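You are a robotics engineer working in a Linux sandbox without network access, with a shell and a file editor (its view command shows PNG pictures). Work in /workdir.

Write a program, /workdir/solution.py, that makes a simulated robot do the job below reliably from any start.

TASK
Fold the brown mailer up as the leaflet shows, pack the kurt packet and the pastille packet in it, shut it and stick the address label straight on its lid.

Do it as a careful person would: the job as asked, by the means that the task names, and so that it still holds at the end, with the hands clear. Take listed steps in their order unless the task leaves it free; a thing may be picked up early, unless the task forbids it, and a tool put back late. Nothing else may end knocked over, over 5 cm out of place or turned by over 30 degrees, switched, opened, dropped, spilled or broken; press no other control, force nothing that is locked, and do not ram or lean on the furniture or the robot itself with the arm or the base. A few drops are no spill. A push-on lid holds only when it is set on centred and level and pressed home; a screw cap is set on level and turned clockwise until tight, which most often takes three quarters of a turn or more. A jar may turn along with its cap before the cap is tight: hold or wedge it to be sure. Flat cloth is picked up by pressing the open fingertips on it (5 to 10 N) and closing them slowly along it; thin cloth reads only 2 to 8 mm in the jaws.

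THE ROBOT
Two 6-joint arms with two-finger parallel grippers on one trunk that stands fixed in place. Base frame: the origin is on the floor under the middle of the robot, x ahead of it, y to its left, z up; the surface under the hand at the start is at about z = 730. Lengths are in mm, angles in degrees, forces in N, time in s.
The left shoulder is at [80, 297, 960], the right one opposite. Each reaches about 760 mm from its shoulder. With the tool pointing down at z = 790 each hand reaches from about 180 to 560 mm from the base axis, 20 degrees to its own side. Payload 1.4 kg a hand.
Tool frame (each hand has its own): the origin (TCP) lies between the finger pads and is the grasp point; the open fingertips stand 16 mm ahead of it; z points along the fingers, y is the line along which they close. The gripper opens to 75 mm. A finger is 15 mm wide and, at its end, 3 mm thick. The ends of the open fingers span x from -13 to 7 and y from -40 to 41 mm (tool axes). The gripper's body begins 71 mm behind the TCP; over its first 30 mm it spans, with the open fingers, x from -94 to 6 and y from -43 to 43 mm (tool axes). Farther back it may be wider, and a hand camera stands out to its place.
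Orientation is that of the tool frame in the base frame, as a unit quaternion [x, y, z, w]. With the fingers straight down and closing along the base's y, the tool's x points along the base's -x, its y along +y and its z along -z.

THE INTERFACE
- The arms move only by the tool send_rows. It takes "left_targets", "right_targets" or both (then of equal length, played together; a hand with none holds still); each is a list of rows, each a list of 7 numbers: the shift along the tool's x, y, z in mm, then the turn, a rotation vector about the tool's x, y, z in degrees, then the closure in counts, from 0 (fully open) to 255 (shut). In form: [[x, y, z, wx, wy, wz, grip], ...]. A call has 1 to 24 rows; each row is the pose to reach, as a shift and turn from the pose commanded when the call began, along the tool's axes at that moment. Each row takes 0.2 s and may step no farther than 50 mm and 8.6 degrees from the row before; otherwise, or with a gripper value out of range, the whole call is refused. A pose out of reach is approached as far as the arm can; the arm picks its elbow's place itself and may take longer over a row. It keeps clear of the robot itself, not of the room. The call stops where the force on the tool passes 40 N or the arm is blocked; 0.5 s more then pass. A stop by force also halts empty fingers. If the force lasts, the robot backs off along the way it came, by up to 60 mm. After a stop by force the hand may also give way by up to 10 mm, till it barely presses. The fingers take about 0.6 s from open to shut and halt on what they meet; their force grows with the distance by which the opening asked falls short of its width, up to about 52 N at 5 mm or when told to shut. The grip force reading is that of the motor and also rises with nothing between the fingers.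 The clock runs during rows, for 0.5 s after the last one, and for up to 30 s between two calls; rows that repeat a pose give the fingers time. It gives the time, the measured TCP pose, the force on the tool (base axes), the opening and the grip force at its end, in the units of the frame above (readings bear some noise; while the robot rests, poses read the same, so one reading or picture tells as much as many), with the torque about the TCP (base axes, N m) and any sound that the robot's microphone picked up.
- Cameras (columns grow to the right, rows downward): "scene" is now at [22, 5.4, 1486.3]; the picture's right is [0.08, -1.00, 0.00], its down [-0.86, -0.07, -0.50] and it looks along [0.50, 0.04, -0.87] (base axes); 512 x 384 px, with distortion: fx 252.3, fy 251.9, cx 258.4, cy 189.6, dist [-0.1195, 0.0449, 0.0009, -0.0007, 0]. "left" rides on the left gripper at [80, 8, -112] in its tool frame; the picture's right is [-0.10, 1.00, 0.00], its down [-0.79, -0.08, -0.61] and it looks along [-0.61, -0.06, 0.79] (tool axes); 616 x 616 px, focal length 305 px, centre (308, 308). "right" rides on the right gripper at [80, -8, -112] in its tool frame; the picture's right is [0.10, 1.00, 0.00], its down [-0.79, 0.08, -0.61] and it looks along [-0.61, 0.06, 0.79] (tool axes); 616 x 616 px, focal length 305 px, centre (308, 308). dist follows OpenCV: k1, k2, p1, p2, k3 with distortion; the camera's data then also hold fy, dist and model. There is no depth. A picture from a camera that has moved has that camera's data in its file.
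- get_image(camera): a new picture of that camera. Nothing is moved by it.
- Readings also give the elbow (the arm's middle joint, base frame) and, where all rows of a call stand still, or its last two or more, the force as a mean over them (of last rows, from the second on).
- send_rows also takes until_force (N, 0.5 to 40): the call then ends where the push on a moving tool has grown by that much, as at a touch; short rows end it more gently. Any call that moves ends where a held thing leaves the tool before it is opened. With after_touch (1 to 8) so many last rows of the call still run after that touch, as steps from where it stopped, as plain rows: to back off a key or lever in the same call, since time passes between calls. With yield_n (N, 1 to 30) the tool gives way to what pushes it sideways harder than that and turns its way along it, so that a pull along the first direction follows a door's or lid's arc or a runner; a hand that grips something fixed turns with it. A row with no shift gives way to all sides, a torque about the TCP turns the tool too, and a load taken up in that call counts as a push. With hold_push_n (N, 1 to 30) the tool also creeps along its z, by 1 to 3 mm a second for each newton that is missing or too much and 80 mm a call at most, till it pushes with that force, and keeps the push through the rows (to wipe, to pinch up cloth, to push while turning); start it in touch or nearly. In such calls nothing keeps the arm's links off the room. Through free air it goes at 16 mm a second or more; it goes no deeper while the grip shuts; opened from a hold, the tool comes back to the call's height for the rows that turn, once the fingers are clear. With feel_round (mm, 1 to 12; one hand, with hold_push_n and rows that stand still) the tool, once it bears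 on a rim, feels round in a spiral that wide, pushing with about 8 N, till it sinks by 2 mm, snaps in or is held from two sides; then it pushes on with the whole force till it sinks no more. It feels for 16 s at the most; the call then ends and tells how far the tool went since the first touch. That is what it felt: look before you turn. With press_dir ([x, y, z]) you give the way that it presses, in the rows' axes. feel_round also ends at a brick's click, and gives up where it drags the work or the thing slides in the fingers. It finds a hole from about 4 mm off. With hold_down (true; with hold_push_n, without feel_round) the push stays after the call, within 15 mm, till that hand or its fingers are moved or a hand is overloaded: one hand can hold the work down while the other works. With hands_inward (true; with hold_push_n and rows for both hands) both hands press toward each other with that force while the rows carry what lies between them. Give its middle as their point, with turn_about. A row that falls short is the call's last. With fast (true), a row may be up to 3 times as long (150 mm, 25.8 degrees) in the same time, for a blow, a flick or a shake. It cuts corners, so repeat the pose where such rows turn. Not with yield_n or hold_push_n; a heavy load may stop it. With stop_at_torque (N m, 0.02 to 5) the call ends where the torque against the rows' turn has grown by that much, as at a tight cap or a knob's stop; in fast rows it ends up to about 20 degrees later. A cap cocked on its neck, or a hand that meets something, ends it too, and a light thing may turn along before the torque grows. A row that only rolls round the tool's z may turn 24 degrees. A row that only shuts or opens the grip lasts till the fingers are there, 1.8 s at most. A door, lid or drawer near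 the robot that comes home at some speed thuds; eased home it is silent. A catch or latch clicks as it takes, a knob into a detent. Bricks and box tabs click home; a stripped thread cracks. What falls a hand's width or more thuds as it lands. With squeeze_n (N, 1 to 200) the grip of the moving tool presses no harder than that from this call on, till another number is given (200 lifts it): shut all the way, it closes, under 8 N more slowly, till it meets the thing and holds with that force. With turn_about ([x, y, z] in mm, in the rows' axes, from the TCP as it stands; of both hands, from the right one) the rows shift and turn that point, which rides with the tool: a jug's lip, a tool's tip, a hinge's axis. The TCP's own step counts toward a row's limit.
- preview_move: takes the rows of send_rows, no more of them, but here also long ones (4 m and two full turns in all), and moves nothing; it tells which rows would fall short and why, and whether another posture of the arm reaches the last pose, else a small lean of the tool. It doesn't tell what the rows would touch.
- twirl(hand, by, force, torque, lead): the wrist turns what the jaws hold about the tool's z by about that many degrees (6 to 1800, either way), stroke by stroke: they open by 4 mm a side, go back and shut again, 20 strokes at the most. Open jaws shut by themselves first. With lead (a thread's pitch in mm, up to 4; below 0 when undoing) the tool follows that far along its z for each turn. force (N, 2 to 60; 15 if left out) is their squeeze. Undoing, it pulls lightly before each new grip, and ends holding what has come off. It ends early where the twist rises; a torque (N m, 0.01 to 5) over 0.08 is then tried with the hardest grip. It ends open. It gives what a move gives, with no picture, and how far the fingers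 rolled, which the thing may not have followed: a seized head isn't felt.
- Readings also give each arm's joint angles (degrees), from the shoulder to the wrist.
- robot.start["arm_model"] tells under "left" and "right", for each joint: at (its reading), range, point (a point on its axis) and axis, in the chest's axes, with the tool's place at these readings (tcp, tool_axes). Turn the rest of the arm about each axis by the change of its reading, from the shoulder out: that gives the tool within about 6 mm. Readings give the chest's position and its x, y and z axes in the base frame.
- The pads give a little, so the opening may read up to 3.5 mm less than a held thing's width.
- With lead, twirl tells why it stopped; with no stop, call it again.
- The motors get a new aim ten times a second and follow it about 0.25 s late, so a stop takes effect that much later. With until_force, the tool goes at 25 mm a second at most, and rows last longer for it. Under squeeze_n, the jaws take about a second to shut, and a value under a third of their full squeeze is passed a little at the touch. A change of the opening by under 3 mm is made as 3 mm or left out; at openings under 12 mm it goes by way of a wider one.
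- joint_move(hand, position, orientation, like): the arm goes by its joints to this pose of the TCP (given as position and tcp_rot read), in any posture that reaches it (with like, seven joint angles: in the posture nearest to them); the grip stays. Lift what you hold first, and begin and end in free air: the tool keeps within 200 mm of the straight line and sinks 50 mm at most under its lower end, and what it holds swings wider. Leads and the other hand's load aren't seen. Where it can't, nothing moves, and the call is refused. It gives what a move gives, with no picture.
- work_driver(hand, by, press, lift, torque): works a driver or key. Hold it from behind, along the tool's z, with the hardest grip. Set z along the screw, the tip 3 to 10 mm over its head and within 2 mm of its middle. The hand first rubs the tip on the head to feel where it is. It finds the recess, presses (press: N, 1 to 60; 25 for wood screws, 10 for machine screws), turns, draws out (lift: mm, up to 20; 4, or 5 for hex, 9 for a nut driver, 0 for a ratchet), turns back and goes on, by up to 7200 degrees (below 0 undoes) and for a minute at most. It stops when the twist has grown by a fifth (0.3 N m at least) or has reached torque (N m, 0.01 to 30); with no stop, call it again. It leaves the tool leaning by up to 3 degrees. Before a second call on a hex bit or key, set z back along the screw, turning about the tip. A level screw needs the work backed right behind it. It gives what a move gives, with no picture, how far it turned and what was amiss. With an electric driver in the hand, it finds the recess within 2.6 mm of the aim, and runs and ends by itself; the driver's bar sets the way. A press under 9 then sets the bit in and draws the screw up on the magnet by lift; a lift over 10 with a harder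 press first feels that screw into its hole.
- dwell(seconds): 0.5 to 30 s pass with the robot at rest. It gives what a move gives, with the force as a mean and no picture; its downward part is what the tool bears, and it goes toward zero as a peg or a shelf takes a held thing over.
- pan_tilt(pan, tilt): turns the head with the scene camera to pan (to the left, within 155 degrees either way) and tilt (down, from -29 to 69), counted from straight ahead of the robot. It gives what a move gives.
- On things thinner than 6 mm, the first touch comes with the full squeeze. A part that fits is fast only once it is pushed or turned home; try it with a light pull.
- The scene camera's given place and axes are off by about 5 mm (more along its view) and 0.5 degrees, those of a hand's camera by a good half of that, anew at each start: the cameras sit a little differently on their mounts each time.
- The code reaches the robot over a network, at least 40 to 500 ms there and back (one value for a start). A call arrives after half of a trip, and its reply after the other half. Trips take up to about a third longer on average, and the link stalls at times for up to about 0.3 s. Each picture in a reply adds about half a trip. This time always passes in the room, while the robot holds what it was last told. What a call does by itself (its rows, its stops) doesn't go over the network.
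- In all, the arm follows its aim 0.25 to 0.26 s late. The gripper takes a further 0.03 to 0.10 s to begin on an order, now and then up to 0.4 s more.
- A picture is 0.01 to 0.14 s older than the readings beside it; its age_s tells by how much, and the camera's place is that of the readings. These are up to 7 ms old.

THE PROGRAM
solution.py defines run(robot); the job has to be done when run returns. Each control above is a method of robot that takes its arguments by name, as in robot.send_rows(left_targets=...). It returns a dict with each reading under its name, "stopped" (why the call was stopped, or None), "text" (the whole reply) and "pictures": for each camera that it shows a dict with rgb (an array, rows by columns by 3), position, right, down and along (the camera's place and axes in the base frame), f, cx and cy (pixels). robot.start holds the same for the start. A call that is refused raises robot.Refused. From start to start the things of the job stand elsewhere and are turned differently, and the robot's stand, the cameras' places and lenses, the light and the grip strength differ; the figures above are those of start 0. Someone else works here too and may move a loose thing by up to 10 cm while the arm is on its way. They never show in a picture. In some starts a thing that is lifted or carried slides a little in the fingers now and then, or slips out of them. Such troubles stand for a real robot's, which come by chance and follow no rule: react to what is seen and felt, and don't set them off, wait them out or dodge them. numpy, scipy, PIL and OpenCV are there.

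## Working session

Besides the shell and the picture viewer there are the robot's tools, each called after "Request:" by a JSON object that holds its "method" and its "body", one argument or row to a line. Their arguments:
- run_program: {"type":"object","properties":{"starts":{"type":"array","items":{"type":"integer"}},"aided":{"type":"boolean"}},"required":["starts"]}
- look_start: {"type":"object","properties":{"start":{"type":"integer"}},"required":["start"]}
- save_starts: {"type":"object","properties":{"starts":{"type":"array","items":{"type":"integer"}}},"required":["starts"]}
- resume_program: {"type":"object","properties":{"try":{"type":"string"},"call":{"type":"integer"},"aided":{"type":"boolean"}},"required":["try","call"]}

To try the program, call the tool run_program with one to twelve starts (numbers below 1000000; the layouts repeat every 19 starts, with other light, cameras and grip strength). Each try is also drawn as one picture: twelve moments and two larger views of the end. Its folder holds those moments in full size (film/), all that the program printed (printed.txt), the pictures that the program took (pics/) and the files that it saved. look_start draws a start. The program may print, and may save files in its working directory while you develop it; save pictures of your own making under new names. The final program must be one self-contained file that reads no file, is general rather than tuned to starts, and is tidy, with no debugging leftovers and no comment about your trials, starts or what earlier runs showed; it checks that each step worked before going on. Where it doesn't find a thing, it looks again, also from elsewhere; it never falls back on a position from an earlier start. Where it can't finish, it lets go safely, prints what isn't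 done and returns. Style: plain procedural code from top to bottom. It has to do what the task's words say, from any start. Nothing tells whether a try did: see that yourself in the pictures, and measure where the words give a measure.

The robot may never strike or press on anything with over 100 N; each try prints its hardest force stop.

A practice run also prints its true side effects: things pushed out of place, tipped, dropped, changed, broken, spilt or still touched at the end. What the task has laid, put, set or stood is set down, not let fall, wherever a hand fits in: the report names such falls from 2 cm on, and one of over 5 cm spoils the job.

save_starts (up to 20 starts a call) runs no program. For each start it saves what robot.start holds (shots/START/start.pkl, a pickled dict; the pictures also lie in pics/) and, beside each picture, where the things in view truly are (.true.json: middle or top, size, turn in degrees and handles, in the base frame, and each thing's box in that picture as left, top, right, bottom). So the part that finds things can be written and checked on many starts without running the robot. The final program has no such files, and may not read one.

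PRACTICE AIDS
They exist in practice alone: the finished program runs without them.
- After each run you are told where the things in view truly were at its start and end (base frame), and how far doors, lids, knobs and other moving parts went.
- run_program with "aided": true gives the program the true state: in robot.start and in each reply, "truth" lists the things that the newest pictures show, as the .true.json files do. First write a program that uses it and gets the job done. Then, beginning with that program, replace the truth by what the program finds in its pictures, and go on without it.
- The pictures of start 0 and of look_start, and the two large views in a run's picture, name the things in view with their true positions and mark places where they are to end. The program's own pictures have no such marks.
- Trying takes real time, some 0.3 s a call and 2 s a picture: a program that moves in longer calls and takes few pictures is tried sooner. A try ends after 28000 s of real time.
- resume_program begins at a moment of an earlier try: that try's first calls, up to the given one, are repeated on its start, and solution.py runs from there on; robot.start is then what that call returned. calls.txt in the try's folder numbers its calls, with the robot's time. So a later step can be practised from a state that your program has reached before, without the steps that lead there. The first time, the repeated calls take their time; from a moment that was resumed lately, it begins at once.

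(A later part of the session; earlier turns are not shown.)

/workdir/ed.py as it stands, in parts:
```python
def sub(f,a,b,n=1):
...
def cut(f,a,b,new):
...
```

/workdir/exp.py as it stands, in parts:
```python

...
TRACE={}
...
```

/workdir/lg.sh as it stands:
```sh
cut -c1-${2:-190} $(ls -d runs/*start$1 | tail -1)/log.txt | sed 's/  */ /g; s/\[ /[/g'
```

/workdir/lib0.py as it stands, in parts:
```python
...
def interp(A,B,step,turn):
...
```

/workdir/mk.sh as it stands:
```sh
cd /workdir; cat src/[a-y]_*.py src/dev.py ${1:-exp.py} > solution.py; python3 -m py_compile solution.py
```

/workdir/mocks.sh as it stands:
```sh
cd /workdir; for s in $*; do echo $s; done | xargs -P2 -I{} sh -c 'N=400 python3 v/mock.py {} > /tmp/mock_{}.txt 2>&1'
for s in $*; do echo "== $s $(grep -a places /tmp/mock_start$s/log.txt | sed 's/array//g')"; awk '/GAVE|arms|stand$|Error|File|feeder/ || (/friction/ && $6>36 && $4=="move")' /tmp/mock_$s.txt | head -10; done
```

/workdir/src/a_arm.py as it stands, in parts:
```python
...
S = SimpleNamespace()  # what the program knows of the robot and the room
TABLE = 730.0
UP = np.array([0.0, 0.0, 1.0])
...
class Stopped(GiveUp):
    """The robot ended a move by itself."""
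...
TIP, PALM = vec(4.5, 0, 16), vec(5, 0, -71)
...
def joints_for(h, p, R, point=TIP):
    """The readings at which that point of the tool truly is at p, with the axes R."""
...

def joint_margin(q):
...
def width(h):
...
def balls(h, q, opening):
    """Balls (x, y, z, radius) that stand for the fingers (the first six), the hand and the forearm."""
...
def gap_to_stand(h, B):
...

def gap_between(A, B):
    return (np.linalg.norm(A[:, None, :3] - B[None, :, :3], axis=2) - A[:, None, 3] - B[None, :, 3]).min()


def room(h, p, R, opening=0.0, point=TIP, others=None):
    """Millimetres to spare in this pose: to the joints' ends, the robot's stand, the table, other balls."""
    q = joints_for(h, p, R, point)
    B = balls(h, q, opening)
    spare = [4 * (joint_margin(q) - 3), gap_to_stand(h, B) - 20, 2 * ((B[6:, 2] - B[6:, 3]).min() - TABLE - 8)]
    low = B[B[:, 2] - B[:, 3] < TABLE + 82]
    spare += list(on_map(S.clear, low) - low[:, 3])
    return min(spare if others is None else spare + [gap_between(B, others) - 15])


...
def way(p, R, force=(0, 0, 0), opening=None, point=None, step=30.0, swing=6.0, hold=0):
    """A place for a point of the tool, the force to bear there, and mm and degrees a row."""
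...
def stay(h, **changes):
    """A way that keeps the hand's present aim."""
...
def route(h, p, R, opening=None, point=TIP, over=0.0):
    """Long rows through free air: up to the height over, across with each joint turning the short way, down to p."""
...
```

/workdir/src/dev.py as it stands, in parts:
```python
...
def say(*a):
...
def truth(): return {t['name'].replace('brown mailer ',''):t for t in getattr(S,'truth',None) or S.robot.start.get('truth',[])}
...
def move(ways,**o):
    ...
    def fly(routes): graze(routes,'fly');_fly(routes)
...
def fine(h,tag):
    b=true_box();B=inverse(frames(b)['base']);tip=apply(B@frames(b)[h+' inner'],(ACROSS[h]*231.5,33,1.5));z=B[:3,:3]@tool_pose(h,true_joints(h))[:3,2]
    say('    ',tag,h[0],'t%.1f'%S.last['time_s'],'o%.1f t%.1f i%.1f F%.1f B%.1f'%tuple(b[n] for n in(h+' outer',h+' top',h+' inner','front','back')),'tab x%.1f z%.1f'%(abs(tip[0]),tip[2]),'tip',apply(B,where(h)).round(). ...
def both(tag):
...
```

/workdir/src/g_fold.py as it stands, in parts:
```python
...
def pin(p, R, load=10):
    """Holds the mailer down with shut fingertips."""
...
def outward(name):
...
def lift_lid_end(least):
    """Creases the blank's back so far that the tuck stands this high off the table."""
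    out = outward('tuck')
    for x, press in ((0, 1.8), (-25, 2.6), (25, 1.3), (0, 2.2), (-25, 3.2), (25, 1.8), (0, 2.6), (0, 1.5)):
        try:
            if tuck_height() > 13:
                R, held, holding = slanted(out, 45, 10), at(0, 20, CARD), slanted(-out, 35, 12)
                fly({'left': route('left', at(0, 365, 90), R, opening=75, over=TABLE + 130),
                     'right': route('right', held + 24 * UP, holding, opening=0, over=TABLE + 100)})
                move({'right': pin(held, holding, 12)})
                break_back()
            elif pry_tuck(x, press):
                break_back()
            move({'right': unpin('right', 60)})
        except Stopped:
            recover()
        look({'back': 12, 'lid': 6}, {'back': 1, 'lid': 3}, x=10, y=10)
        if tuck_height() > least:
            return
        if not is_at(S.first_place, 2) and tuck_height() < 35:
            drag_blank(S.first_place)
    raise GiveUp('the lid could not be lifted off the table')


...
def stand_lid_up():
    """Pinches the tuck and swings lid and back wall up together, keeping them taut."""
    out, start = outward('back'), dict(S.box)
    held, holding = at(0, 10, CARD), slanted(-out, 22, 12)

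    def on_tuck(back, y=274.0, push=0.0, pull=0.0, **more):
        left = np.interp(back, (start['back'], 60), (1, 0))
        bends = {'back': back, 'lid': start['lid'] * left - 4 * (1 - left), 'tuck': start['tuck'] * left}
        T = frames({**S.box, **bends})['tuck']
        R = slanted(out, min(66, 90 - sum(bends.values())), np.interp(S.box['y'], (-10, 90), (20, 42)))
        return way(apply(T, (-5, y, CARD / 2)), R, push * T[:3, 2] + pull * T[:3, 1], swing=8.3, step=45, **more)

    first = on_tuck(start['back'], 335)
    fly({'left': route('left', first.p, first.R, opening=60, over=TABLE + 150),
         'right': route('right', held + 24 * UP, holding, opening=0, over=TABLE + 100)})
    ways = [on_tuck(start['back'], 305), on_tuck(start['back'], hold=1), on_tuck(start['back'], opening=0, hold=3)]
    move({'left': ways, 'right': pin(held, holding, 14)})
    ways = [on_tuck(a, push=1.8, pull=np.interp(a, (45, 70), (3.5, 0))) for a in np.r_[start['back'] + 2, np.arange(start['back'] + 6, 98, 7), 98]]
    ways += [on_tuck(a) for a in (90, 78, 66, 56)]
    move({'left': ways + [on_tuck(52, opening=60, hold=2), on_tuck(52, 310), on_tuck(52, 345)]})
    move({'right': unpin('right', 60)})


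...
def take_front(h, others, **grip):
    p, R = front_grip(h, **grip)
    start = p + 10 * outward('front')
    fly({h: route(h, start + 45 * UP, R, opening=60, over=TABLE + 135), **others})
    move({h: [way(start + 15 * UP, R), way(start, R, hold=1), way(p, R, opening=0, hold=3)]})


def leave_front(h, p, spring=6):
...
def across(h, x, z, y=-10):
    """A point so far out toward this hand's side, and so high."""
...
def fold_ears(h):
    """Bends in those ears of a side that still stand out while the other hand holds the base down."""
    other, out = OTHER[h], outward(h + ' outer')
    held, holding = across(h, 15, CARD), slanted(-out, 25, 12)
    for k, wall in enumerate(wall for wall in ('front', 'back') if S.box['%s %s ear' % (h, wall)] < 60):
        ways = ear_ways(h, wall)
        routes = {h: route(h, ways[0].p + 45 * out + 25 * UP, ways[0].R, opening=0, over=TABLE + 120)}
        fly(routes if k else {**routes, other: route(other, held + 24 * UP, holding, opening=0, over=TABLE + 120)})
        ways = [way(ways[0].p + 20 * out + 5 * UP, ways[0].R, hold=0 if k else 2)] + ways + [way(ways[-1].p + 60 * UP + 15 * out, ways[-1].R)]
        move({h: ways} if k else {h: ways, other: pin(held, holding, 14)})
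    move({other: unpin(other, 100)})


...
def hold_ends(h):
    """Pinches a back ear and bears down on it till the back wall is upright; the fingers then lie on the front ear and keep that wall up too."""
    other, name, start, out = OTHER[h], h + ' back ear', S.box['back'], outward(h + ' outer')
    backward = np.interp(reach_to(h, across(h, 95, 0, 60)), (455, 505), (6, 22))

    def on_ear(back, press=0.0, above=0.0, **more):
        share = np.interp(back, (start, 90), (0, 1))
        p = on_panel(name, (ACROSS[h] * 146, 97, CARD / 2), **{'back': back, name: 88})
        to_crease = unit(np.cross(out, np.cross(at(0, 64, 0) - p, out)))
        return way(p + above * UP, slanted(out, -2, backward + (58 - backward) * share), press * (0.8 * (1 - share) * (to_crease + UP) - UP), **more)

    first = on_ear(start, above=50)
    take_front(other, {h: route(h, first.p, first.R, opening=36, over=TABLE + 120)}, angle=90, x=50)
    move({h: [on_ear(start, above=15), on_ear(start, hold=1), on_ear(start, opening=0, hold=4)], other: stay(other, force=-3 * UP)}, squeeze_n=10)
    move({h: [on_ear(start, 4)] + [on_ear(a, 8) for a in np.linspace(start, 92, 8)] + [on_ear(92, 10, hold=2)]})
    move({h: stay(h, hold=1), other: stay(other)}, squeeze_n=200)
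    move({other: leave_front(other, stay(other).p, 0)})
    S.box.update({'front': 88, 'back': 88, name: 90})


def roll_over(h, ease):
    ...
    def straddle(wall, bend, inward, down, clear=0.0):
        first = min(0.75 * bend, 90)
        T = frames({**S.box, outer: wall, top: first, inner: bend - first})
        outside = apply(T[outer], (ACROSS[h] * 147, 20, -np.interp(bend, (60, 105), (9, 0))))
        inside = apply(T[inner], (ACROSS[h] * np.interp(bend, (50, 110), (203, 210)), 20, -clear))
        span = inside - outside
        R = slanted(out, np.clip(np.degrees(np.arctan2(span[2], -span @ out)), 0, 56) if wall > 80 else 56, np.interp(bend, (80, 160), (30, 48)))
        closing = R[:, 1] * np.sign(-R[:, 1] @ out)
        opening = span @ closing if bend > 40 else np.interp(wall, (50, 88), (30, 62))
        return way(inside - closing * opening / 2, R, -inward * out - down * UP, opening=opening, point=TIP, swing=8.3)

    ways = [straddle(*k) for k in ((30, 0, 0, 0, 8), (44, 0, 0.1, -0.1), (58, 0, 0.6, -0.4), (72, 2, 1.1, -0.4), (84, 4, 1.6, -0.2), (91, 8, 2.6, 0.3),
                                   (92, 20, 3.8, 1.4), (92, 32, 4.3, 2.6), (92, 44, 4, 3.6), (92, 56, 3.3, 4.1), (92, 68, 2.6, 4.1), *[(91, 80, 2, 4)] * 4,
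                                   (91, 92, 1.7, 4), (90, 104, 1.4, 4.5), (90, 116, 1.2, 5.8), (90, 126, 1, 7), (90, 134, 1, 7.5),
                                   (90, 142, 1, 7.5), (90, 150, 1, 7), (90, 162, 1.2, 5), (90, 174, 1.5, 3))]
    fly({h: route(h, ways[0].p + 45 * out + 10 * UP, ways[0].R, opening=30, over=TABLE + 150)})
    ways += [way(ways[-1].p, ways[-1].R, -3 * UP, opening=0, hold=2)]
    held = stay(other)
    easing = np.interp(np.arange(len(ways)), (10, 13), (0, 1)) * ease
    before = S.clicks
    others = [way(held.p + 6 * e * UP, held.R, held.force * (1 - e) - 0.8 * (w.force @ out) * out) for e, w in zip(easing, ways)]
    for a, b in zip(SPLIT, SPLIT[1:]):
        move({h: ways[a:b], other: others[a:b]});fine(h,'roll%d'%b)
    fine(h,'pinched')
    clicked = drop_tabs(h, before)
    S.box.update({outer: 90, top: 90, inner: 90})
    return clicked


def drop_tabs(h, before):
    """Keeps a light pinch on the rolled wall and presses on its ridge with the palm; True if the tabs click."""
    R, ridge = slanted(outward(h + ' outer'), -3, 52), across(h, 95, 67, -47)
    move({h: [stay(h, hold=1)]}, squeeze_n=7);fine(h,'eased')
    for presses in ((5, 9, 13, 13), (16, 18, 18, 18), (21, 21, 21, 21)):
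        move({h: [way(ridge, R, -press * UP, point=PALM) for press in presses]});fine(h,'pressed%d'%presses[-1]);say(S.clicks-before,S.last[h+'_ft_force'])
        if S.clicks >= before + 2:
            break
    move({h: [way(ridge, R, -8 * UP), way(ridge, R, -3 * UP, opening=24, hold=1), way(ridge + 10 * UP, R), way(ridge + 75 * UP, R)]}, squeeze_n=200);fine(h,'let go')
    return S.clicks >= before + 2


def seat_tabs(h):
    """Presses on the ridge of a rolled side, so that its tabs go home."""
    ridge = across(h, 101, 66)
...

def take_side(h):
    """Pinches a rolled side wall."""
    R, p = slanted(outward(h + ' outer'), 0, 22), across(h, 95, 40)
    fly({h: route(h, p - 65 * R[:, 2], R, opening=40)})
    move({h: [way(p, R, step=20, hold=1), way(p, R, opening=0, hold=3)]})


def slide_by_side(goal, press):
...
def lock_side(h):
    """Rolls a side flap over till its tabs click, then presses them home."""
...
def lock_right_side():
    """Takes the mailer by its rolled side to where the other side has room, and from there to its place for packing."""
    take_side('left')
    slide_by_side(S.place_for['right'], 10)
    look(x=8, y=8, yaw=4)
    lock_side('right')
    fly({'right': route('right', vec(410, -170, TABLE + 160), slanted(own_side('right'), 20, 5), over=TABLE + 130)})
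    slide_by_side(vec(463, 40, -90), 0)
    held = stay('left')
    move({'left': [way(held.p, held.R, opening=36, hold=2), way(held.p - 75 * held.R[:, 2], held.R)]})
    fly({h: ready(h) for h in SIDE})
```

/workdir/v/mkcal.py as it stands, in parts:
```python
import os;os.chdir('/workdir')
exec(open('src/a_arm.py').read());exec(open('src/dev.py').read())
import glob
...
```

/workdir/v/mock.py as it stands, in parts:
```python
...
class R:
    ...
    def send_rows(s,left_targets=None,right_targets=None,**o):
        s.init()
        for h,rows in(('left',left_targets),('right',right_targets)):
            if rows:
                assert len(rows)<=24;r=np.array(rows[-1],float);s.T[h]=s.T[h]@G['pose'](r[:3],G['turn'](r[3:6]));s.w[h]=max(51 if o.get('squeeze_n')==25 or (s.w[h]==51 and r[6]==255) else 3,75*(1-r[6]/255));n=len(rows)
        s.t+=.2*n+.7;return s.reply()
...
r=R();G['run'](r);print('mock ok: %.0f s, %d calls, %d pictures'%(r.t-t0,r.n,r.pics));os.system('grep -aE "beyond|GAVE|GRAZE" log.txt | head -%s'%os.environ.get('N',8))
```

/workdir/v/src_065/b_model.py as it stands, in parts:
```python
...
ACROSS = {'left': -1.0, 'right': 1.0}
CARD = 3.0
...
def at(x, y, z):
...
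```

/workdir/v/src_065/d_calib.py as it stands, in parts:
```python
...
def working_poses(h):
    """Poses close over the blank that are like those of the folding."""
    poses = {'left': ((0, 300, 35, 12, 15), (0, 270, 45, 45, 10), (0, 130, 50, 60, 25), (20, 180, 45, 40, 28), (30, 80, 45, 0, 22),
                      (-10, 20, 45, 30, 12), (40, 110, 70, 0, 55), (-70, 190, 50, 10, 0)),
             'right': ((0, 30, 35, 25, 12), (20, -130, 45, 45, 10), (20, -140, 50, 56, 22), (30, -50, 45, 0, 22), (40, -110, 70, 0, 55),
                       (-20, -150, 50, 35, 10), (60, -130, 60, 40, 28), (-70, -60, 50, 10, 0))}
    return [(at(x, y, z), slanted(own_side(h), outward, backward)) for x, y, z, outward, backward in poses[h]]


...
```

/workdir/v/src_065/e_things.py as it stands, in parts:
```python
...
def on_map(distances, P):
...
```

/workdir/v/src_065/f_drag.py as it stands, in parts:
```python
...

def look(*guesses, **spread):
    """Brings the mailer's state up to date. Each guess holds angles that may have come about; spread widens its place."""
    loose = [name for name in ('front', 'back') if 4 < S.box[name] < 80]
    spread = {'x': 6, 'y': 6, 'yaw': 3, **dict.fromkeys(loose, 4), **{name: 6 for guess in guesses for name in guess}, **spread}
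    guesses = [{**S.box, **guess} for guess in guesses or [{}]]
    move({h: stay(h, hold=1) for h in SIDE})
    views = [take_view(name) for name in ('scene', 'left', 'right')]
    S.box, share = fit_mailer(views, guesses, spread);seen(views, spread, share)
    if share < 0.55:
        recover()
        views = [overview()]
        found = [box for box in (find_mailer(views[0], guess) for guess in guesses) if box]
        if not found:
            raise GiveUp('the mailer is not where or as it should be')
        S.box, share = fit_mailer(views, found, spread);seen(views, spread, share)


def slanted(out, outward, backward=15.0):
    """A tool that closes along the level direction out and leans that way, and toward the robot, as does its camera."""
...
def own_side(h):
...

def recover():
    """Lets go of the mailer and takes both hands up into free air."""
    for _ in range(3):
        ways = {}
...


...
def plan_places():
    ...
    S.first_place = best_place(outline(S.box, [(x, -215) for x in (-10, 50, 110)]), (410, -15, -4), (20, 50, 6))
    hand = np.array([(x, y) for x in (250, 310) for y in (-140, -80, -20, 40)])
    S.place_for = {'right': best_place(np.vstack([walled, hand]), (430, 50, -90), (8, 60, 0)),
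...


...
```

```bash
cd /workdir; python3 - <<'E'
from ed import *
cut('src/g_fold.py','def drop_tabs(h, before):','def take_side(h):','''def drop_tabs(h, before):
    """Presses on the rolled wall's ridge with the palm, the fingers loosely round the wall; True if the tabs click."""
    R, ridge = slanted(outward(h + ' outer'), -3, 52), across(h, 95, 67, -35)
    move({h: [stay(h, opening=14, force=(0, 0, 0), hold=2)]});fine(h,'eased')
    for presses in ((0, 3, 6, 6), (10, 10, 10), (14, 14, 14), (18, 18, 18), (21, 21, 21)):
        move({h: [way(ridge, R, -press * UP, point=PALM) for press in presses]});fine(h,'pressed%d'%presses[-1]);say(S.clicks-before,S.last[h+'_ft_force'])
        if S.clicks >= before + 2:
            break
    move({h: [way(ridge, R, -14 * UP, opening=0, hold=3)]}, squeeze_n=7);fine(h,'squeezed')
    move({h: [way(ridge, R, -8 * UP), way(ridge, R, -3 * UP, opening=24, hold=1), way(ridge + 10 * UP, R), way(ridge + 75 * UP, R)]}, squeeze_n=200);fine(h,'let go')
    return S.clicks >= before + 2


''')
sub('src/g_fold.py','''(ACROSS[h] * 147, 20,''','''(ACROSS[h] * 147, 28,''')
sub('src/g_fold.py','''(203, 210)), 20, -clear))''','''(203, 210)), 28, -clear))''')
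sub('src/g_fold.py','''    fly({h: route(h, ways[0].p + 45 * out + 10 * UP, ways[0].R, opening=30, over=TABLE + 150)})''',
'''    fly({h: route(h, ways[0].p - 42 * ways[0].R[:, 2], ways[0].R, opening=30, over=TABLE + 150)})''')
sub('src/dev.py',"""'boxtilt',truth().get('brown mailer',{}).get('tilt'))""","""'boxtilt',truth().get('brown mailer',{}).get('tilt'),'z',*[truth().get(n,{}).get('centre',[0]*3)[2]-763 for n in('front wall','back wall','left outer wall')])""")
E
sed -i "s/^STOP=.*/STOP={209:'lockR'}/; s/^SPLIT=.*/SPLIT=[0,9,19,99]/" exp.py; grep -n "def cut" -A8 ed.py; sh mk.sh; sh mocks.sh 0 10
```

```text
3:def cut(f,a,b,new):
4-    s=open(f).read();i=s.index(a);j=s.index(b,i+1) if b else len(s);open(f,'w').write(s[:i]+new+s[j:])
== 0 places [410. -15.  -4.] {'right': ([430.,  50., -90.]), 'left': ([430., -35., -90.])}
  GRAZE feeder t53 cal gap 9 at [  88. -256.   80.]
  GRAZE feeder t56 cal gap 13 at [  89. -253.   83.]
  GRAZE feeder t180 take_front gap 21 at [334.  36.  95.]
  GRAZE feeder t187 slip_under gap 21 at [332.  36.  95.]
  GRAZE feeder t301 roll_over gap 13 at [360.  49.  88.]
  GRAZE feeder t304 roll_over gap 0 at [340.  63.  74.]
== 10 places [410.  85.  -4.] {'right': ([430., 170., -90.]), 'left': ([430. ,  52.5, -90. ])}
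  GRAZE feeder t67 cal gap 21 at [ 113. -224.   87.]
  GRAZE feeder t69 cal gap 5 at [  92. -254.   80.]
  GRAZE feeder t71 cal gap 7 at [  92. -251.   82.]
  GRAZE feeder t318 roll_over gap 13 at [360.  49.  88.]
  GRAZE feeder t321 roll_over gap 0 at [340.  63.  74.]
  GRAZE feeder t411 bend_tuck gap 22 at [202. -23.  78.]
```

```bash
cd /workdir; python3 - <<'E'
from ed import *
sub('src/g_fold.py','''if wall > 80 else 56,''','''if wall > 80 else np.interp(wall, (30, 58), (40, 56)),''')
sub('src/g_fold.py','''ways[0].p - 42 * ways[0].R[:, 2], ways[0].R''','''ways[0].p + 45 * out + 25 * UP, ways[0].R''')
sub('src/d_calib.py','''    return [(at(x, y, z), slanted(own_side(h), outward, backward)) for x, y, z, outward, backward in poses[h]]
''','''    poses = [(at(x, y, z), slanted(own_side(h), outward, backward)) for x, y, z, outward, backward in poses[h]]
    return [(p + next((z for z in range(0, 50, 5) if gap_to_things(balls(h, joints_for(h, p + z * UP, R), 75)) > 15), 50) * UP, R) for p, R in poses]
''')
sub('src/a_arm.py','''def gap_between(A, B):''','''def gap_to_things(B):
    """From these balls to the feeder and to the foot of the leaflet."""
    return (np.hypot(on_map(S.clear, B), np.maximum(0, B[:, 2] - TABLE - 75)) - B[:, 3]).min()


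def gap_between(A, B):''')
sub('src/a_arm.py','''    spare = [4 * (joint_margin(q) - 3), gap_to_stand(h, B) - 20, 2 * ((B[6:, 2] - B[6:, 3]).min() - TABLE - 8)]
    low = B[B[:, 2] - B[:, 3] < TABLE + 82]
    spare += list(on_map(S.clear, low) - low[:, 3])
''','''    spare = [4 * (joint_margin(q) - 3), gap_to_stand(h, B) - 20, 2 * ((B[6:, 2] - B[6:, 3]).min() - TABLE - 8), gap_to_things(B) - 7]
''')
sub('src/f_drag.py','''    hand = np.array([(x, y) for x in (250, 310) for y in (-140, -80, -20, 40)])''','''    hand = np.array([(250, -140), (250, -80), (300, -80), (325, -30), (330, 10), (325, 50)])''')
E
sh mk.sh; sh mocks.sh 0 10 1 5 7 12
```

```text
== 0 places [410. -15.  -4.] {'right': ([430.,  65., -90.]), 'left': ([430., -35., -90.])}
  GRAZE feeder t53 cal gap 13 at [  88. -256.   85.]
  GRAZE feeder t56 cal gap 17 at [  89. -253.   87.]
== 10 places [410.  85.  -4.] {'right': ([430., 185., -90.]), 'left': ([430. ,  52.5, -90. ])}
  GRAZE feeder t67 cal gap 21 at [ 113. -224.   87.]
  GRAZE feeder t69 cal gap 18 at [ 104. -237.   91.]
  GRAZE feeder t71 cal gap 22 at [  92. -251.   97.]
  GRAZE friction t188 move right 45 [37. 75. 38. 35. 77. 45.] fold_ears
  GRAZE feeder t412 bend_tuck gap 22 at [202. -23.  78.]
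== 1 places [410.   -2.5  -4. ] {'right': ([430., 110., -90.]), 'left': ([430. , -22.5, -90. ])}
  GRAZE feeder t75 cal gap 16 at [  49. -237.   89.]
  GRAZE feeder t78 cal gap 21 at [  41. -241.   96.]
== 5 places [410.  35.  -4.] {'right': ([430., 140., -90.]), 'left': ([430. ,   2.5, -90. ])}
  GRAZE friction t364 move left 50 [-17.  64.  35.  67. 112.  59.] take_packet
== 7 places [410. -15.  -4.] {'right': ([430.,  80., -90.]), 'left': ([430. , -22.5, -90. ])}
  GRAZE feeder t66 cal gap 15 at [ -18. -256.   90.]
  GRAZE feeder t68 cal gap 19 at [ -17. -252.   93.]
== 12 places [410.  10.  -4.] {'right': ([430., 125., -90.]), 'left': ([430., -10., -90.])}
  GRAZE feeder t65 cal gap 19 at [ 101. -242.   94.]
  GRAZE feeder t115 raise_front gap 19 at [ 107. -221.   86.]
```

Request:
{"method": "resume_program", "body": {
  "try": "065_start209",
  "call": 204,
  "aided": true
}}

```text
start 209: the program ran to its end; ended at 664 s after 153 calls; force stops 1, the hardest at 40 N; side effects: none; picture: runs/067_start209/film.png
truly, at the start (base frame, mm): brown mailer middle [418.0, 52.0, 731.0], turned -132.0 degrees; kurt packet middle [549.0, 519.0, 740.0], turned 119.0 degrees; brown mailer inside top [421.0, 49.0, 733.0], turned -132.0 degrees; pastille packet middle [305.0, 373.0, 739.0], turned 162.0 degrees; address label middle [431.0, -371.0, 805.0], turned -67.0 degrees; label feeder middle [462.0, -358.0, 767.0], turned -67.0 degrees; brown mailer left front ear middle [429.0, 207.0, 731.0], turned to -0.0 degrees (shut 90.0, open 0.0); brown mailer front wall middle [347.0, 115.0, 731.0], turned to 0.0 degrees (shut 90.0, open 0.0); brown mailer left outer wall middle [504.0, 149.0, 731.0], turned to 0.0 degrees (shut 90.0, open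 0.0); brown mailer left wall top middle [527.0, 175.0, 731.0], turned to 0.0 degrees (shut 90.0, open 0.0); brown mailer right front ear middle [265.0, 22.0, 731.0], turned to -0.0 degrees (shut 90.0, open 0.0); brown mailer left inner wall middle [550.0, 201.0, 731.0], turned to 0.0 degrees (shut 90.0, open 0.0); brown mailer right outer wall middle [332.0, -45.0, 731.0], turned to 0.0 degrees (shut 90.0, open 0.0); brown mailer left back ear middle [570.0, 82.0, 731.0], turned to 0.0 degrees (shut 90.0, open 0.0); brown mailer back wall middle [490.0, -11.0, 731.0], turned to -0.0 degrees (shut 90.0, open 0.0); brown mailer right wall top middle [309.0, -71.0, 731.0], turned to 0.0 degrees (shut 90.0, open 0.0)
truly, at the end (base frame, mm): brown mailer middle [721.0, -85.0, 795.0], turned 112.0 degrees; kurt packet middle [549.0, 519.0, 740.0], turned 119.0 degrees; brown mailer inside top [719.0, -86.0, 792.0], turned 112.0 degrees; pastille packet middle [305.0, 373.0, 739.0], turned 162.0 degrees; address label middle [432.0, -371.0, 805.0], turned -67.0 degrees; brown mailer right lid wing middle [559.0, -32.0, 732.0], turned to -0.1 degrees (shut 90.0, open 0.0); brown mailer right inner wall middle [608.0, 61.0, 797.0], turned to 41.4 degrees (shut 90.0, open 0.0); brown mailer right wall top middle [642.0, 58.0, 796.0], turned to 8.0 degrees (shut 90.0, open 0.0); brown mailer right front ear middle [656.0, -6.0, 833.0], turned to 84.2 degrees (shut 90.0, open 0.0); brown mailer right outer wall middle [664.0, 31.0, 796.0], turned to 16.0 degrees (shut 90.0, open 0.0); brown mailer right back ear middle [653.0, -6.0, 760.0], turned to 81.9 degrees (shut 90.0, open 0.0); brown mailer tuck flap middle [519.0, -168.0, 732.0], turned to -0.6 degrees (shut 90.0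, open 0.0); brown mailer lid middle [602.0, -134.0, 732.0], turned to 0.4 degrees (shut 90.0, open 0.0); label feeder middle [462.0, -358.0, 767.0], turned -67.0 degrees; brown mailer front wall middle [694.0, -96.0, 862.0], turned to 87.5 degrees (shut 90.0, open 0.0); brown mailer back wall middle [689.0, -98.0, 731.0], turned to 88.1 degrees (shut 90.0, open 0.0)
truly, parts that move: brown mailer left front ear turns from 90 (shut) to 0 (open) degrees: -0 at the start, -0 to 91.2 on the way, 89.5 at the end; brown mailer front wall turns from 90 (shut) to 0 (open) degrees: 0 at the start, 0 to 92.1 on the way, 87.5 at the end; brown mailer left outer wall turns from 90 (shut) to 0 (open) degrees: 0 at the start, 0 to 90.5 on the way, 89.6 at the end; brown mailer left wall top turns from 90 (shut) to 0 (open) degrees: 0 at the start, 0 to 97.9 on the way, 82.3 at the end; brown mailer right front ear turns from 90 (shut) to 0 (open) degrees: -0 at the start, -0 to 89.1 on the way, 84.2 at the end; brown mailer left inner wall turns from 90 (shut) to 0 (open) degrees: 0 at the start, 0 to 117.4 on the way, 97 at the end; brown mailer right outer wall turns from 90 (shut) to 0 (open) degrees: 0 at the start, -1.5 to 49.7 on the way, 16 at the end; brown mailer left back ear turns from 90 (shut) to 0 (open) degrees: 0 at the start, 0 to 91.3 on the way, 89.5 at the end
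```

```bash
cd /workdir; sh lg.sh 209 170 | head -70
```

```text
RESTORED /workdir/ck/209_345.7.pkl 346.2
 held t363.8 l aim[-73 -59 97] off[6 12 7] w50 box [7 1 1] -0 B89 F92 oL38
 roll9 l t370.3 o90.4 t39.7 i12.3 F88.0 B88.0 tab x43.1 z108.5 tip [-89 23 71] tilt -42 w59.4 g0 boxtilt 0 z -763 -763 0.0
 roll19 l t374.2 o88.7 t97.9 i46.9 F88.0 B87.4 tab x55.0 z12.8 tip [-84 14 24] tilt -1 w43.9 g0 boxtilt 0 z -763 1.0 0.0
 roll99 l t376.6 o90.1 t70.0 i110.1 F88.0 B88.0 tab x91.7 z3.6 tip [-101 10 13] tilt -0 w8.5 g53 boxtilt 2 z -763 -763 3.0
 pinched l t376.6 o90.1 t70.0 i110.1 F88.0 B88.0 tab x91.7 z3.6 tip [-101 10 13] tilt -0 w8.5 g53 boxtilt 2 z -763 -763 3.0
 eased l t377.8 o90.1 t69.3 i106.3 F88.0 B88.0 tab x86.8 z3.8 tip [-99 13 15] tilt 0 w13.1 g7 boxtilt 2 z -763 -763 2.0
 pressed6 l t379.3 o90.5 t68.9 i106.8 F88.0 B88.0 tab x86.9 z3.8 tip [-97 -51 75] tilt 2 w14.0 g12 boxtilt 3 z -763 -763 4.0
0 [-5.0, 3.5, 19.7]
 pressed10 l t380.5 o90.5 t68.9 i106.9 F88.0 B88.0 tab x87.0 z3.8 tip [-96 -50 76] tilt 2 w13.8 g10 boxtilt 3 z -763 -763 4.0
0 [-6.7, 4.3, 22.1]
 pressed14 l t381.8 o90.5 t68.9 i107.0 F88.0 B88.0 tab x87.1 z3.8 tip [-96 -50 76] tilt 1 w13.8 g10 boxtilt 3 z -763 -763 4.0
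0 [-6.1, 4.8, 27.7]
 pressed18 l t383.1 o90.5 t68.9 i107.1 F88.0 B88.0 tab x87.2 z3.8 tip [-96 -50 75] tilt 2 w13.8 g10 boxtilt 3 z -763 -763 4.0
0 [-3.6, 3.2, 27.7]
 pressed21 l t384.3 o90.5 t68.9 i107.2 F88.0 B88.0 tab x87.3 z3.8 tip [-98 -52 72] tilt 2 w13.8 g10 boxtilt 3 z -763 -763 3.0
0 [-3.7, 1.7, 30.5]
 squeezed l t385.8 o90.5 t68.8 i107.4 F88.0 B88.0 tab x87.5 z3.8 tip [-97 -49 76] tilt 2 w13.7 g10 boxtilt 3 z -763 -763 3.0
 let go l t387.8 o89.8 t69.5 i109.1 F88.0 B88.0 tab x90.1 z3.7 tip [-94 -43 149] tilt 4 w24.4 g0 boxtilt 2 z -763 -763 2.0
 roll9 l t394.0 o90.1 t50.5 i64.3 F88.0 B88.0 tab x35.3 z42.3 tip [-83 26 60] tilt -41 w59.5 g1 boxtilt 1 z -763 -763 1.0
 roll19 l t397.6 o88.5 t59.0 i90.6 F88.0 B85.2 tab x60.5 z14.5 tip [-84 16 18] tilt -0 w42.2 g1 boxtilt 1 z -763 3.0 1.0
 roll99 l t400.0 o90.2 t62.3 i117.4 F88.0 B88.0 tab x91.7 z4.4 tip [-101 16 14] tilt -1 w8.5 g52 boxtilt 6 z -763 -763 7.0
 pinched l t400.0 o90.2 t62.3 i117.4 F88.0 B88.0 tab x91.7 z4.4 tip [-101 16 14] tilt -1 w8.5 g52 boxtilt 6 z -763 -763 7.0
 eased l t401.4 o89.9 t64.2 i110.8 F88.0 B88.0 tab x86.4 z4.5 tip [-99 16 17] tilt 1 w15.0 g2 boxtilt 5 z -763 -763 6.0
 pressed6 l t403.1 o90.4 t77.0 i103.3 F88.0 B88.0 tab x91.7 z2.7 tip [-95 -42 75] tilt 4 w13.0 g4 boxtilt 3 z -763 -763 2.0
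0 [-2.4, 1.8, 15.3]
 TEXT 404.4 ['heard: click, click']
 pressed10 l t404.4 o90.4 t79.7 i100.6 F88.0 B88.0 tab x91.6 z2.4 tip [-95 -42 75] tilt 4 w13.0 g5 boxtilt 2 z -763 -763 1.0
2 [-1.5, 1.8, 17.8]
 squeezed l t405.8 o90.4 t83.9 i96.5 F88.0 B88.0 tab x91.7 z1.9 tip [-94 -41 75] tilt 3 w11.4 g18 boxtilt 2 z -763 -763 1.0
 let go l t407.9 o89.6 t83.8 i95.5 F88.0 B88.0 tab x90.5 z2.0 tip [-93 -40 147] tilt 5 w24.2 g0 boxtilt 2 z -763 -763 1.0
 LOOK 14 t414 share 0.89 x 442(439) y -35(-36) yaw -95(-95) left outer 87(90) left top 96(84) left inner 97(97) front 88(88) back 87(87)
CHECKPOINT lockL 413.7
 {wL-2, tL84, oR37, feR83, feL90, oL90, beR83}
 LOOK 15 t424 share 0.51 x 435(430) y 38(35) yaw -90(-90)
 LOOK 16 t430 share 0.86 x 432(428) y 45(41) yaw -92(-90)
 roll9 r t437.4 o49.7 t1.1 i0.9 F87.2 B87.4 tab x182.6 z104.6 tip [184 27 60] tilt -43 w58.9 g0 boxtilt 0 z 0.0 0.0 -763
 roll19 r t441.0 o34.2 t0.2 i0.4 F87.3 B87.4 tab x208.1 z77.0 tip [249 28 13] tilt -2 w42.8 g0 boxtilt 0 z 0.0 0.0 -763
 roll99 r t443.3 o34.2 t0.2 i0.4 F87.3 B87.4 tab x208.1 z77.0 tip [253 42 7] tilt -5 w0.0 g40 boxtilt 0 z 0.0 0.0 -763
 pinched r t443.3 o34.2 t0.2 i0.4 F87.3 B87.4 tab x208.1 z77.0 tip [253 42 7] tilt -5 w0.0 g40 boxtilt 0 z 0.0 0.0 -763
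 eased r t444.6 o34.2 t0.2 i0.4 F87.3 B87.4 tab x208.1 z77.0 tip [251 49 12] tilt -5 w14.0 g0 boxtilt 0 z 0.0 0.0 -763
 pressed6 r t446.0 o34.2 t0.2 i0.4 F87.3 B87.4 tab x208.1 z77.0 tip [265 -11 59] tilt -2 w14.0 g0 boxtilt 0 z 0.0 0.0 -763
0 [0.7, -0.5, 5.5]
 pressed10 r t447.3 o34.2 t0.2 i0.4 F87.3 B87.4 tab x208.1 z77.0 tip [263 -12 59] tilt -2 w14.0 g0 boxtilt 0 z 0.0 0.0 -763
0 [-0.2, 0.3, 9.1]
 pressed14 r t448.6 o34.2 t0.2 i0.4 F87.3 B87.4 tab x208.1 z77.0 tip [262 -11 58] tilt -2 w14.0 g0 boxtilt 0 z 0.0 0.0 -763
0 [-1.2, 0.3, 12.0]
 pressed18 r t449.9 o34.2 t0.2 i0.4 F87.3 B87.4 tab x208.1 z77.0 tip [262 -12 57] tilt -2 w13.9 g0 boxtilt 0 z 0.0 0.0 -763
0 [-1.1, 0.6, 16.4]
 pressed21 r t451.2 o34.2 t0.2 i0.4 F87.3 B87.4 tab x208.1 z77.0 tip [261 -13 56] tilt -2 w13.9 g0 boxtilt 0 z 0.0 0.0 -763
0 [-2.1, 0.3, 17.5]
 squeezed r t452.6 o34.2 t0.2 i0.4 F87.3 B87.4 tab x208.1 z77.0 tip [259 -13 56] tilt -3 w0.0 g5 boxtilt 0 z 0.0 0.0 -763
 let go r t454.7 o34.2 t0.2 i0.4 F87.3 B87.4 tab x208.1 z77.0 tip [255 -1 146] tilt -2 w24.1 g0 boxtilt 0 z 0.0 0.0 -763
 roll9 r t461.1 o34.2 t0.2 i0.4 F87.3 B87.4 tab x208.1 z77.0 tip [240 40 63] tilt -45 w59.0 g0 boxtilt 0 z 0.0 0.0 -763
 roll19 r t464.6 o33.9 t0.1 i0.2 F87.3 B87.4 tab x208.6 z76.1 tip [250 28 14] tilt -2 w43.0 g0 boxtilt 0 z 0.0 0.0 -763
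 roll99 r t466.9 o33.9 t0.1 i0.2 F87.3 B87.4 tab x208.6 z76.1 tip [256 42 8] tilt -5 w0.0 g41 boxtilt 0 z 0.0 0.0 -763
 pinched r t466.9 o33.9 t0.1 i0.2 F87.3 B87.4 tab x208.6 z76.1 tip [256 42 8] tilt -5 w0.0 g41 boxtilt 0 z 0.0 0.0 -763
 eased r t468.2 o33.9 t0.1 i0.2 F87.3 B87.4 tab x208.6 z76.1 tip [253 50 13] tilt -5 w14.0 g0 boxtilt 0 z 0.0 0.0 -763
 pressed6 r t469.6 o33.9 t0.1 i0.2 F87.3 B87.4 tab x208.6 z76.1 tip [265 -11 58] tilt -3 w14.0 g0 boxtilt 0 z 0.0 0.0 -763
0 [0.7, 0.5, 5.9]
 pressed10 r t470.9 o33.9 t0.1 i0.2 F87.3 B87.4 tab x208.6 z76.1 tip [264 -11 58] tilt -3 w14.0 g0 boxtilt 0 z 0.0 0.0 -763
0 [1.4, 1.3, 10.0]
 pressed14 r t472.2 o33.9 t0.1 i0.2 F87.3 B87.4 tab x208.6 z76.1 tip [263 -12 58] tilt -3 w14.0 g0 boxtilt 0 z 0.0 0.0 -763
0 [1.1, 2.1, 11.2]
 pressed18 r t473.5 o33.9 t0.1 i0.2 F87.3 B87.4 tab x208.6 z76.1 tip [263 -12 57] tilt -3 w14.0 g0 boxtilt 0 z 0.0 0.0 -763
0 [1.6, 0.8, 14.7]
 pressed21 r t474.7 o33.9 t0.1 i0.2 F87.3 B87.4 tab x208.6 z76.1 tip [263 -12 56] tilt -3 w14.0 g0 boxtilt 0 z 0.0 0.0 -763
0 [-1.5, -0.2, 16.8]
 squeezed r t476.2 o33.9 t0.1 i0.2 F87.3 B87.4 tab x208.6 z76.1 tip [260 -13 56] tilt -4 w0.0 g25 boxtilt 0 z 0.0 0.0 -763
 let go r t478.4 o33.9 t0.1 i0.2 F87.3 B87.4 tab x208.6 z76.1 tip [259 -4 144] tilt -3 w24.1 g0 boxtilt 0 z 0.0 0.0 -763
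```

```bash
cd /workdir; python3 - <<'E'
from ed import *
cut('src/g_fold.py','def drop_tabs(h, before):','def take_side(h):','''def drop_tabs(h, before):
    """Presses on the rolled wall's ridge with the palm, the fingers barely touching its faces; True if the tabs click."""
    R, ridge = slanted(outward(h + ' outer'), -1, 52), across(h, 95, 67, -35)
    move({h: [stay(h, opening=10.3, force=(0, 0, 0), hold=2)]});fine(h,'eased')
    for opening, presses in ((10.3, (0, 4, 8, 12, 15, 18, 20, 20, 20)), (13.5, (12, 4, 4, 4)), (9.7, (4, 4, 8, 12, 16, 20, 22, 22, 22))):
        move({h: [way(ridge, R, -press * UP, opening=opening, point=PALM) for press in presses]});fine(h,'pressed%d'%presses[-1]);say(S.clicks-before,S.last[h+'_ft_force'])
        if S.clicks >= before + 2:
            break
    move({h: [way(ridge, R, -10 * UP), way(ridge, R, -3 * UP, opening=24, hold=1), way(ridge + 10 * UP, R), way(ridge + 75 * UP, R)]});fine(h,'let go')
    return S.clicks >= before + 2


''')
sub('src/g_fold.py','''    fine(h,'pinched')
''','''    fine(h,'pinched')
    check_grip(h, 9)
''')
sub('src/g_fold.py','''    move({h: [way(start + 15 * UP, R), way(start, R, hold=1), way(p, R, opening=0, hold=3)]})
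''','''    move({h: [way(start + 15 * UP, R), way(start, R, hold=1), way(p, R, opening=0, hold=3)]})
    check_grip(h, CARD)
''')
sub('src/g_fold.py','''stay(other, force=-3 * UP)}, squeeze_n=10)
''','''stay(other, force=-3 * UP)}, squeeze_n=10)
    check_grip(h, CARD)
''')
sub('src/g_fold.py','''    move({h: [way(p, R, step=20, hold=1), way(p, R, opening=0, hold=3)]})
''','''    move({h: [way(p, R, step=20, hold=1), way(p, R, opening=0, hold=3)]})
    check_grip(h, 9)
''')
sub('src/g_fold.py','''    move({'left': ways, 'right': pin(held, holding, 14)})
''','''    move({'left': ways, 'right': pin(held, holding, 14)})
    check_grip('left', CARD)
''')
sub('src/g_fold.py','''    look(x=8, y=8, yaw=4)
    lock_side('right')''','''    look(x=8, y=8, yaw=4, holding=True)
    lock_side('right')''')
sub('src/f_drag.py','def look(*guesses, **spread):','def look(*guesses, holding=False, **spread):')
sub('src/f_drag.py','''    if share < 0.55:
''','''    if share < 0.35 and holding:
        raise Stopped('the mailer is not where the hand holds it')
    if share < 0.55 and not holding:
''')
sub('src/f_drag.py','''def recover():''','''def check_grip(h, thickness):
    if not thickness * 0.75 - 1.6 < width(h) < thickness + 6:
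        raise Stopped('the %s hand missed its grip' % h)


def recover():''')
sub('src/j_run.py','''        except Stopped:
            recover()
        names''','''        except Stopped as e:
            recover();say('  FAILED',e)
        names''')
sub('src/j_run.py','''        except Stopped:
            recover()
        look(expected''','''        except Stopped as e:
            recover();say('  FAILED',e)
        look(expected''')
sub('v/mock.py',"else 3,75*(1-r[6]/255))","else 7,75*(1-r[6]/255))")
E
grep -h -E "take_front|take_side|hold_ends|stand_lid" runs/065*/trace.txt | grep -oE "(take_front|take_side|hold_ends|stand_lid_up) [LR] [^ ]* [^ ]* [^ ]* w[0-9] " | awk '{print $1,$NF}' | sort | uniq -c; sh mk.sh; python3 v/mock.py 0 | tail -3
```

```text
      6 hold_ends w0
     45 hold_ends w2
      6 hold_ends w3
     12 stand_lid_up w0
     12 stand_lid_up w2
      3 take_front w0
     63 take_front w2
      3 take_side w0
      6 take_side w8
GRAZE ---- done front 112.8
  GRAZE move t131 left raise_back [409.5 -15.1  -4.6] -35 row 12 ball 15 tuck
mock ok: 493 s, 193 calls, 70 pictures
```

Request:
{"method": "resume_program", "body": {
  "try": "065_start209",
  "call": 204,
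  "aided": true
}}

```text
start 209: the program ran to its end; ended at 489 s after 61 calls; force stops 0; side effects: none; picture: runs/068_start209/film.png
truly, at the start (base frame, mm): brown mailer middle [418.0, 52.0, 731.0], turned -132.0 degrees; kurt packet middle [549.0, 519.0, 740.0], turned 119.0 degrees; brown mailer inside top [421.0, 49.0, 733.0], turned -132.0 degrees; pastille packet middle [305.0, 373.0, 739.0], turned 162.0 degrees; address label middle [431.0, -371.0, 805.0], turned -67.0 degrees; label feeder middle [462.0, -358.0, 767.0], turned -67.0 degrees; brown mailer left front ear middle [429.0, 207.0, 731.0], turned to -0.0 degrees (shut 90.0, open 0.0); brown mailer front wall middle [347.0, 115.0, 731.0], turned to 0.0 degrees (shut 90.0, open 0.0); brown mailer left outer wall middle [504.0, 149.0, 731.0], turned to 0.0 degrees (shut 90.0, open 0.0); brown mailer left wall top middle [527.0, 175.0, 731.0], turned to 0.0 degrees (shut 90.0, open 0.0); brown mailer right front ear middle [265.0, 22.0, 731.0], turned to -0.0 degrees (shut 90.0, open 0.0); brown mailer left inner wall middle [550.0, 201.0, 731.0], turned to 0.0 degrees (shut 90.0, open 0.0); brown mailer right outer wall middle [332.0, -45.0, 731.0], turned to 0.0 degrees (shut 90.0, open 0.0); brown mailer left back ear middle [570.0, 82.0, 731.0], turned to 0.0 degrees (shut 90.0, open 0.0); brown mailer back wall middle [490.0, -11.0, 731.0], turned to -0.0 degrees (shut 90.0, open 0.0); brown mailer right wall top middle [309.0, -71.0, 731.0], turned to 0.0 degrees (shut 90.0, open 0.0)
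truly, at the end (base frame, mm): brown mailer middle [394.0, 4.0, 731.0], turned -91.0 degrees; kurt packet middle [549.0, 519.0, 740.0], turned 119.0 degrees; brown mailer inside top [398.0, 4.0, 733.0], turned -91.0 degrees; pastille packet middle [305.0, 373.0, 739.0], turned 162.0 degrees; address label middle [431.0, -371.0, 805.0], turned -67.0 degrees; brown mailer left inner wall middle [397.0, 116.0, 800.0], turned to 62.3 degrees (shut 90.0, open 0.0); brown mailer left wall top middle [398.0, 144.0, 782.0], turned to 41.3 degrees (shut 90.0, open 0.0); brown mailer right front ear middle [342.0, -92.0, 771.0], turned to 86.1 degrees (shut 90.0, open 0.0); brown mailer left front ear middle [347.0, 102.0, 771.0], turned to 86.0 degrees (shut 90.0, open 0.0); brown mailer left outer wall middle [397.0, 123.0, 755.0], turned to 48.6 degrees (shut 90.0, open 0.0); brown mailer right wall top middle [390.0, -150.0, 769.0], turned to 0.4 degrees (shut 90.0, open 0.0); brown mailer right inner wall middle [390.0, -178.0, 788.0], turned to 0.5 degrees (shut 90.0, open 0.0); brown mailer right outer wall middle [391.0, -121.0, 749.0], turned to 33.8 degrees (shut 90.0, open 0.0); brown mailer left back ear middle [458.0, 99.0, 773.0], turned to 85.3 degrees (shut 90.0, open 0.0); brown mailer right back ear middle [453.0, -96.0, 773.0], turned to 83.2 degrees (shut 90.0, open 0.0); brown mailer front wall middle [318.0, 6.0, 760.0], turned to 66.8 degrees (shut 90.0, open 0.0)
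truly, parts that move: brown mailer left front ear turns from 90 (shut) to 0 (open) degrees: -0 at the start, -0 to 92.8 on the way, 86 at the end; brown mailer front wall turns from 90 (shut) to 0 (open) degrees: 0 at the start, 0 to 92.1 on the way, 66.8 at the end; brown mailer left outer wall turns from 90 (shut) to 0 (open) degrees: 0 at the start, 0 to 91 on the way, 48.6 at the end; brown mailer left wall top turns from 90 (shut) to 0 (open) degrees: 0 at the start, 0 to 99.3 on the way, 41.3 at the end; brown mailer right front ear turns from 90 (shut) to 0 (open) degrees: -0 at the start, -0 to 90.3 on the way, 86.1 at the end; brown mailer left inner wall turns from 90 (shut) to 0 (open) degrees: 0 at the start, 0 to 123.7 on the way, 62.3 at the end; brown mailer right outer wall turns from 90 (shut) to 0 (open) degrees: 0 at the start, 0 to 38 on the way, 33.8 at the end; brown mailer left back ear turns from 90 (shut) to 0 (open) degrees: 0 at the start, 0 to 112.5 on the way, 85.3 at the end
```

```bash
cd /workdir; sh lg.sh 209 150 | sed 's/F88.0 B88.0//; s/ z -763.*//' | head -50
```

```text
RESTORED /workdir/ck/209_345.7.pkl 346.2
 held t363.7 l aim[-73 -59 97] off[6 11 7] w50 box [8 1 1] -0 B88 F92 oL38
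 roll9 l t370.3 o90.4 t39.0 i12.3  tab x43.6 z109.1 tip [-89 23 72] tilt -42 w59.4 g0 boxtilt 0
 roll19 l t373.8 o90.3 t99.3 i41.8 F88.0 B87.4 tab x51.5 z13.9 tip [-84 17 30] tilt -0 w41.0 g0 boxtilt 1
 roll99 l t376.6 o90.3 t70.0 i110.1  tab x91.7 z3.6 tip [-101 11 14] tilt 1 w8.6 g38 boxtilt 1
 pinched l t376.6 o90.3 t70.0 i110.1  tab x91.7 z3.6 tip [-101 11 14] tilt 1 w8.6 g38 boxtilt 1
 eased l t378.4 o89.9 t69.3 i109.5  tab x90.3 z3.7 tip [-101 19 17] tilt 0 w12.9 g0 boxtilt 1
 pressed20 l t380.9 o90.4 t68.7 i110.1  tab x90.3 z3.7 tip [-97 -47 72] tilt 2 w10.9 g6 boxtilt 0
0 [-2.3, 1.9, 28.0]
 pressed4 l t382.4 o89.9 t69.7 i109.2  tab x90.4 z3.7 tip [-96 -45 75] tilt 3 w14.0 g0 boxtilt 0
0 [-2.9, 3.4, 11.6]
 pressed22 l t384.9 o90.4 t68.7 i110.1  tab x90.3 z3.7 tip [-98 -47 71] tilt 3 w10.8 g5 boxtilt 0
0 [-3.1, -0.3, 29.3]
 let go l t387.1 o89.9 t69.4 i109.3  tab x90.2 z3.7 tip [-93 -40 148] tilt 3 w23.8 g0 boxtilt 1
 roll9 l t393.3 o90.0 t49.3 i64.6  tab x35.0 z43.4 tip [-83 21 59] tilt -40 w59.0 g1 boxtilt 1
 roll19 l t396.8 o88.7 t47.2 i95.4 F88.0 B84.9 tab x55.0 z20.0 tip [-84 22 31] tilt 0 w41.9 g2 boxtilt 1
 roll99 l t399.1 o90.5 t54.8 i123.7  tab x90.8 z5.2 tip [-100 26 25] tilt 1 w9.0 g35 boxtilt 1
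 pinched l t399.1 o90.5 t54.8 i123.7  tab x90.8 z5.2 tip [-100 26 25] tilt 1 w9.0 g35 boxtilt 1
 eased l t400.4 o90.4 t52.0 i123.1  tab x87.2 z5.7 tip [-101 25 25] tilt 2 w11.7 g14 boxtilt 1
 TEXT 402.3 ['stopped in row 5 (left hand): the held thing left the tool; the commanded pose is now the measured one']
 FAILED an arm met something
 LOOK 14 t407 share 0.32 x 419(413) y -51(-24) yaw -91(-90) left outer 65(89) left top 69(60) left inner 93(105) front 86(82) back 85(82)
 LOOK 15 t415 share 0.72 x 393(391) y 24(23) yaw -85(-85) left outer 45(45) left top 45(45) left inner 51(51) front 55(55) back 47(47)
 FAILED lock
 held t435.0 l aim[-73 -59 97] off[9 8 9] w50 box [9 -1 1] -1 B86 F92 iL60 tL41
 roll9 l t441.7 o73.6 t42.8 i60.0  tab x49.7 z72.2 tip [-95 18 65] tilt -41 w59.1 g0 boxtilt 0
 roll19 l t445.7 o91.0 t19.4 i102.0  tab x41.2 z37.1 tip [-83 19 47] tilt -1 w44.6 g4 boxtilt 0
 roll99 l t448.0 o89.6 t21.5 i111.4  tab x49.5 z28.3 tip [-92 20 47] tilt 0 w29.9 g44 boxtilt 0
 pinched l t448.0 o89.6 t21.5 i111.4  tab x49.5 z28.3 tip [-92 20 47] tilt 0 w29.9 g44 boxtilt 0
 FAILED the left hand missed its grip
 LOOK 16 t452 share 0.77 x 387(378) y 26(22) yaw -86(-85) left outer 48(51) left top 47(37) left inner 54(62) front 55(55) back 49(49)
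 FAILED lock
 held t471.7 l aim[-73 -59 97] off[10 8 7] w49 box [8 -2 1] 1 F92 iL62 oL50 tL37
 roll9 l t478.6 o74.6 t59.3 i57.0  tab x47.9 z55.3 tip [-97 25 92] tilt -42 w58.4 g0 boxtilt 0
 roll19 l t482.1 o62.1 t41.5 i76.7  tab x62.7 z63.6 tip [-98 34 66] tilt 4 w43.0 g0 boxtilt 2
 roll99 l t484.4 o61.6 t46.6 i71.3  tab x62.7 z64.1 tip [-96 49 65] tilt 1 w0.0 g40 boxtilt 3
 pinched l t484.4 o61.6 t46.6 i71.3  tab x62.7 z64.1 tip [-96 49 65] tilt 1 w0.0 g40 boxtilt 3
 FAILED the left hand missed its grip
 LOOK 17 t488 share 0.73 x 402(394) y 7(4) yaw -92(-91) left outer 46(49) left top 51(41) left inner 53(62) front 55(67) back 51(51)
 FAILED lock
GAVE UP a side wall would not lock 488.0 None
```

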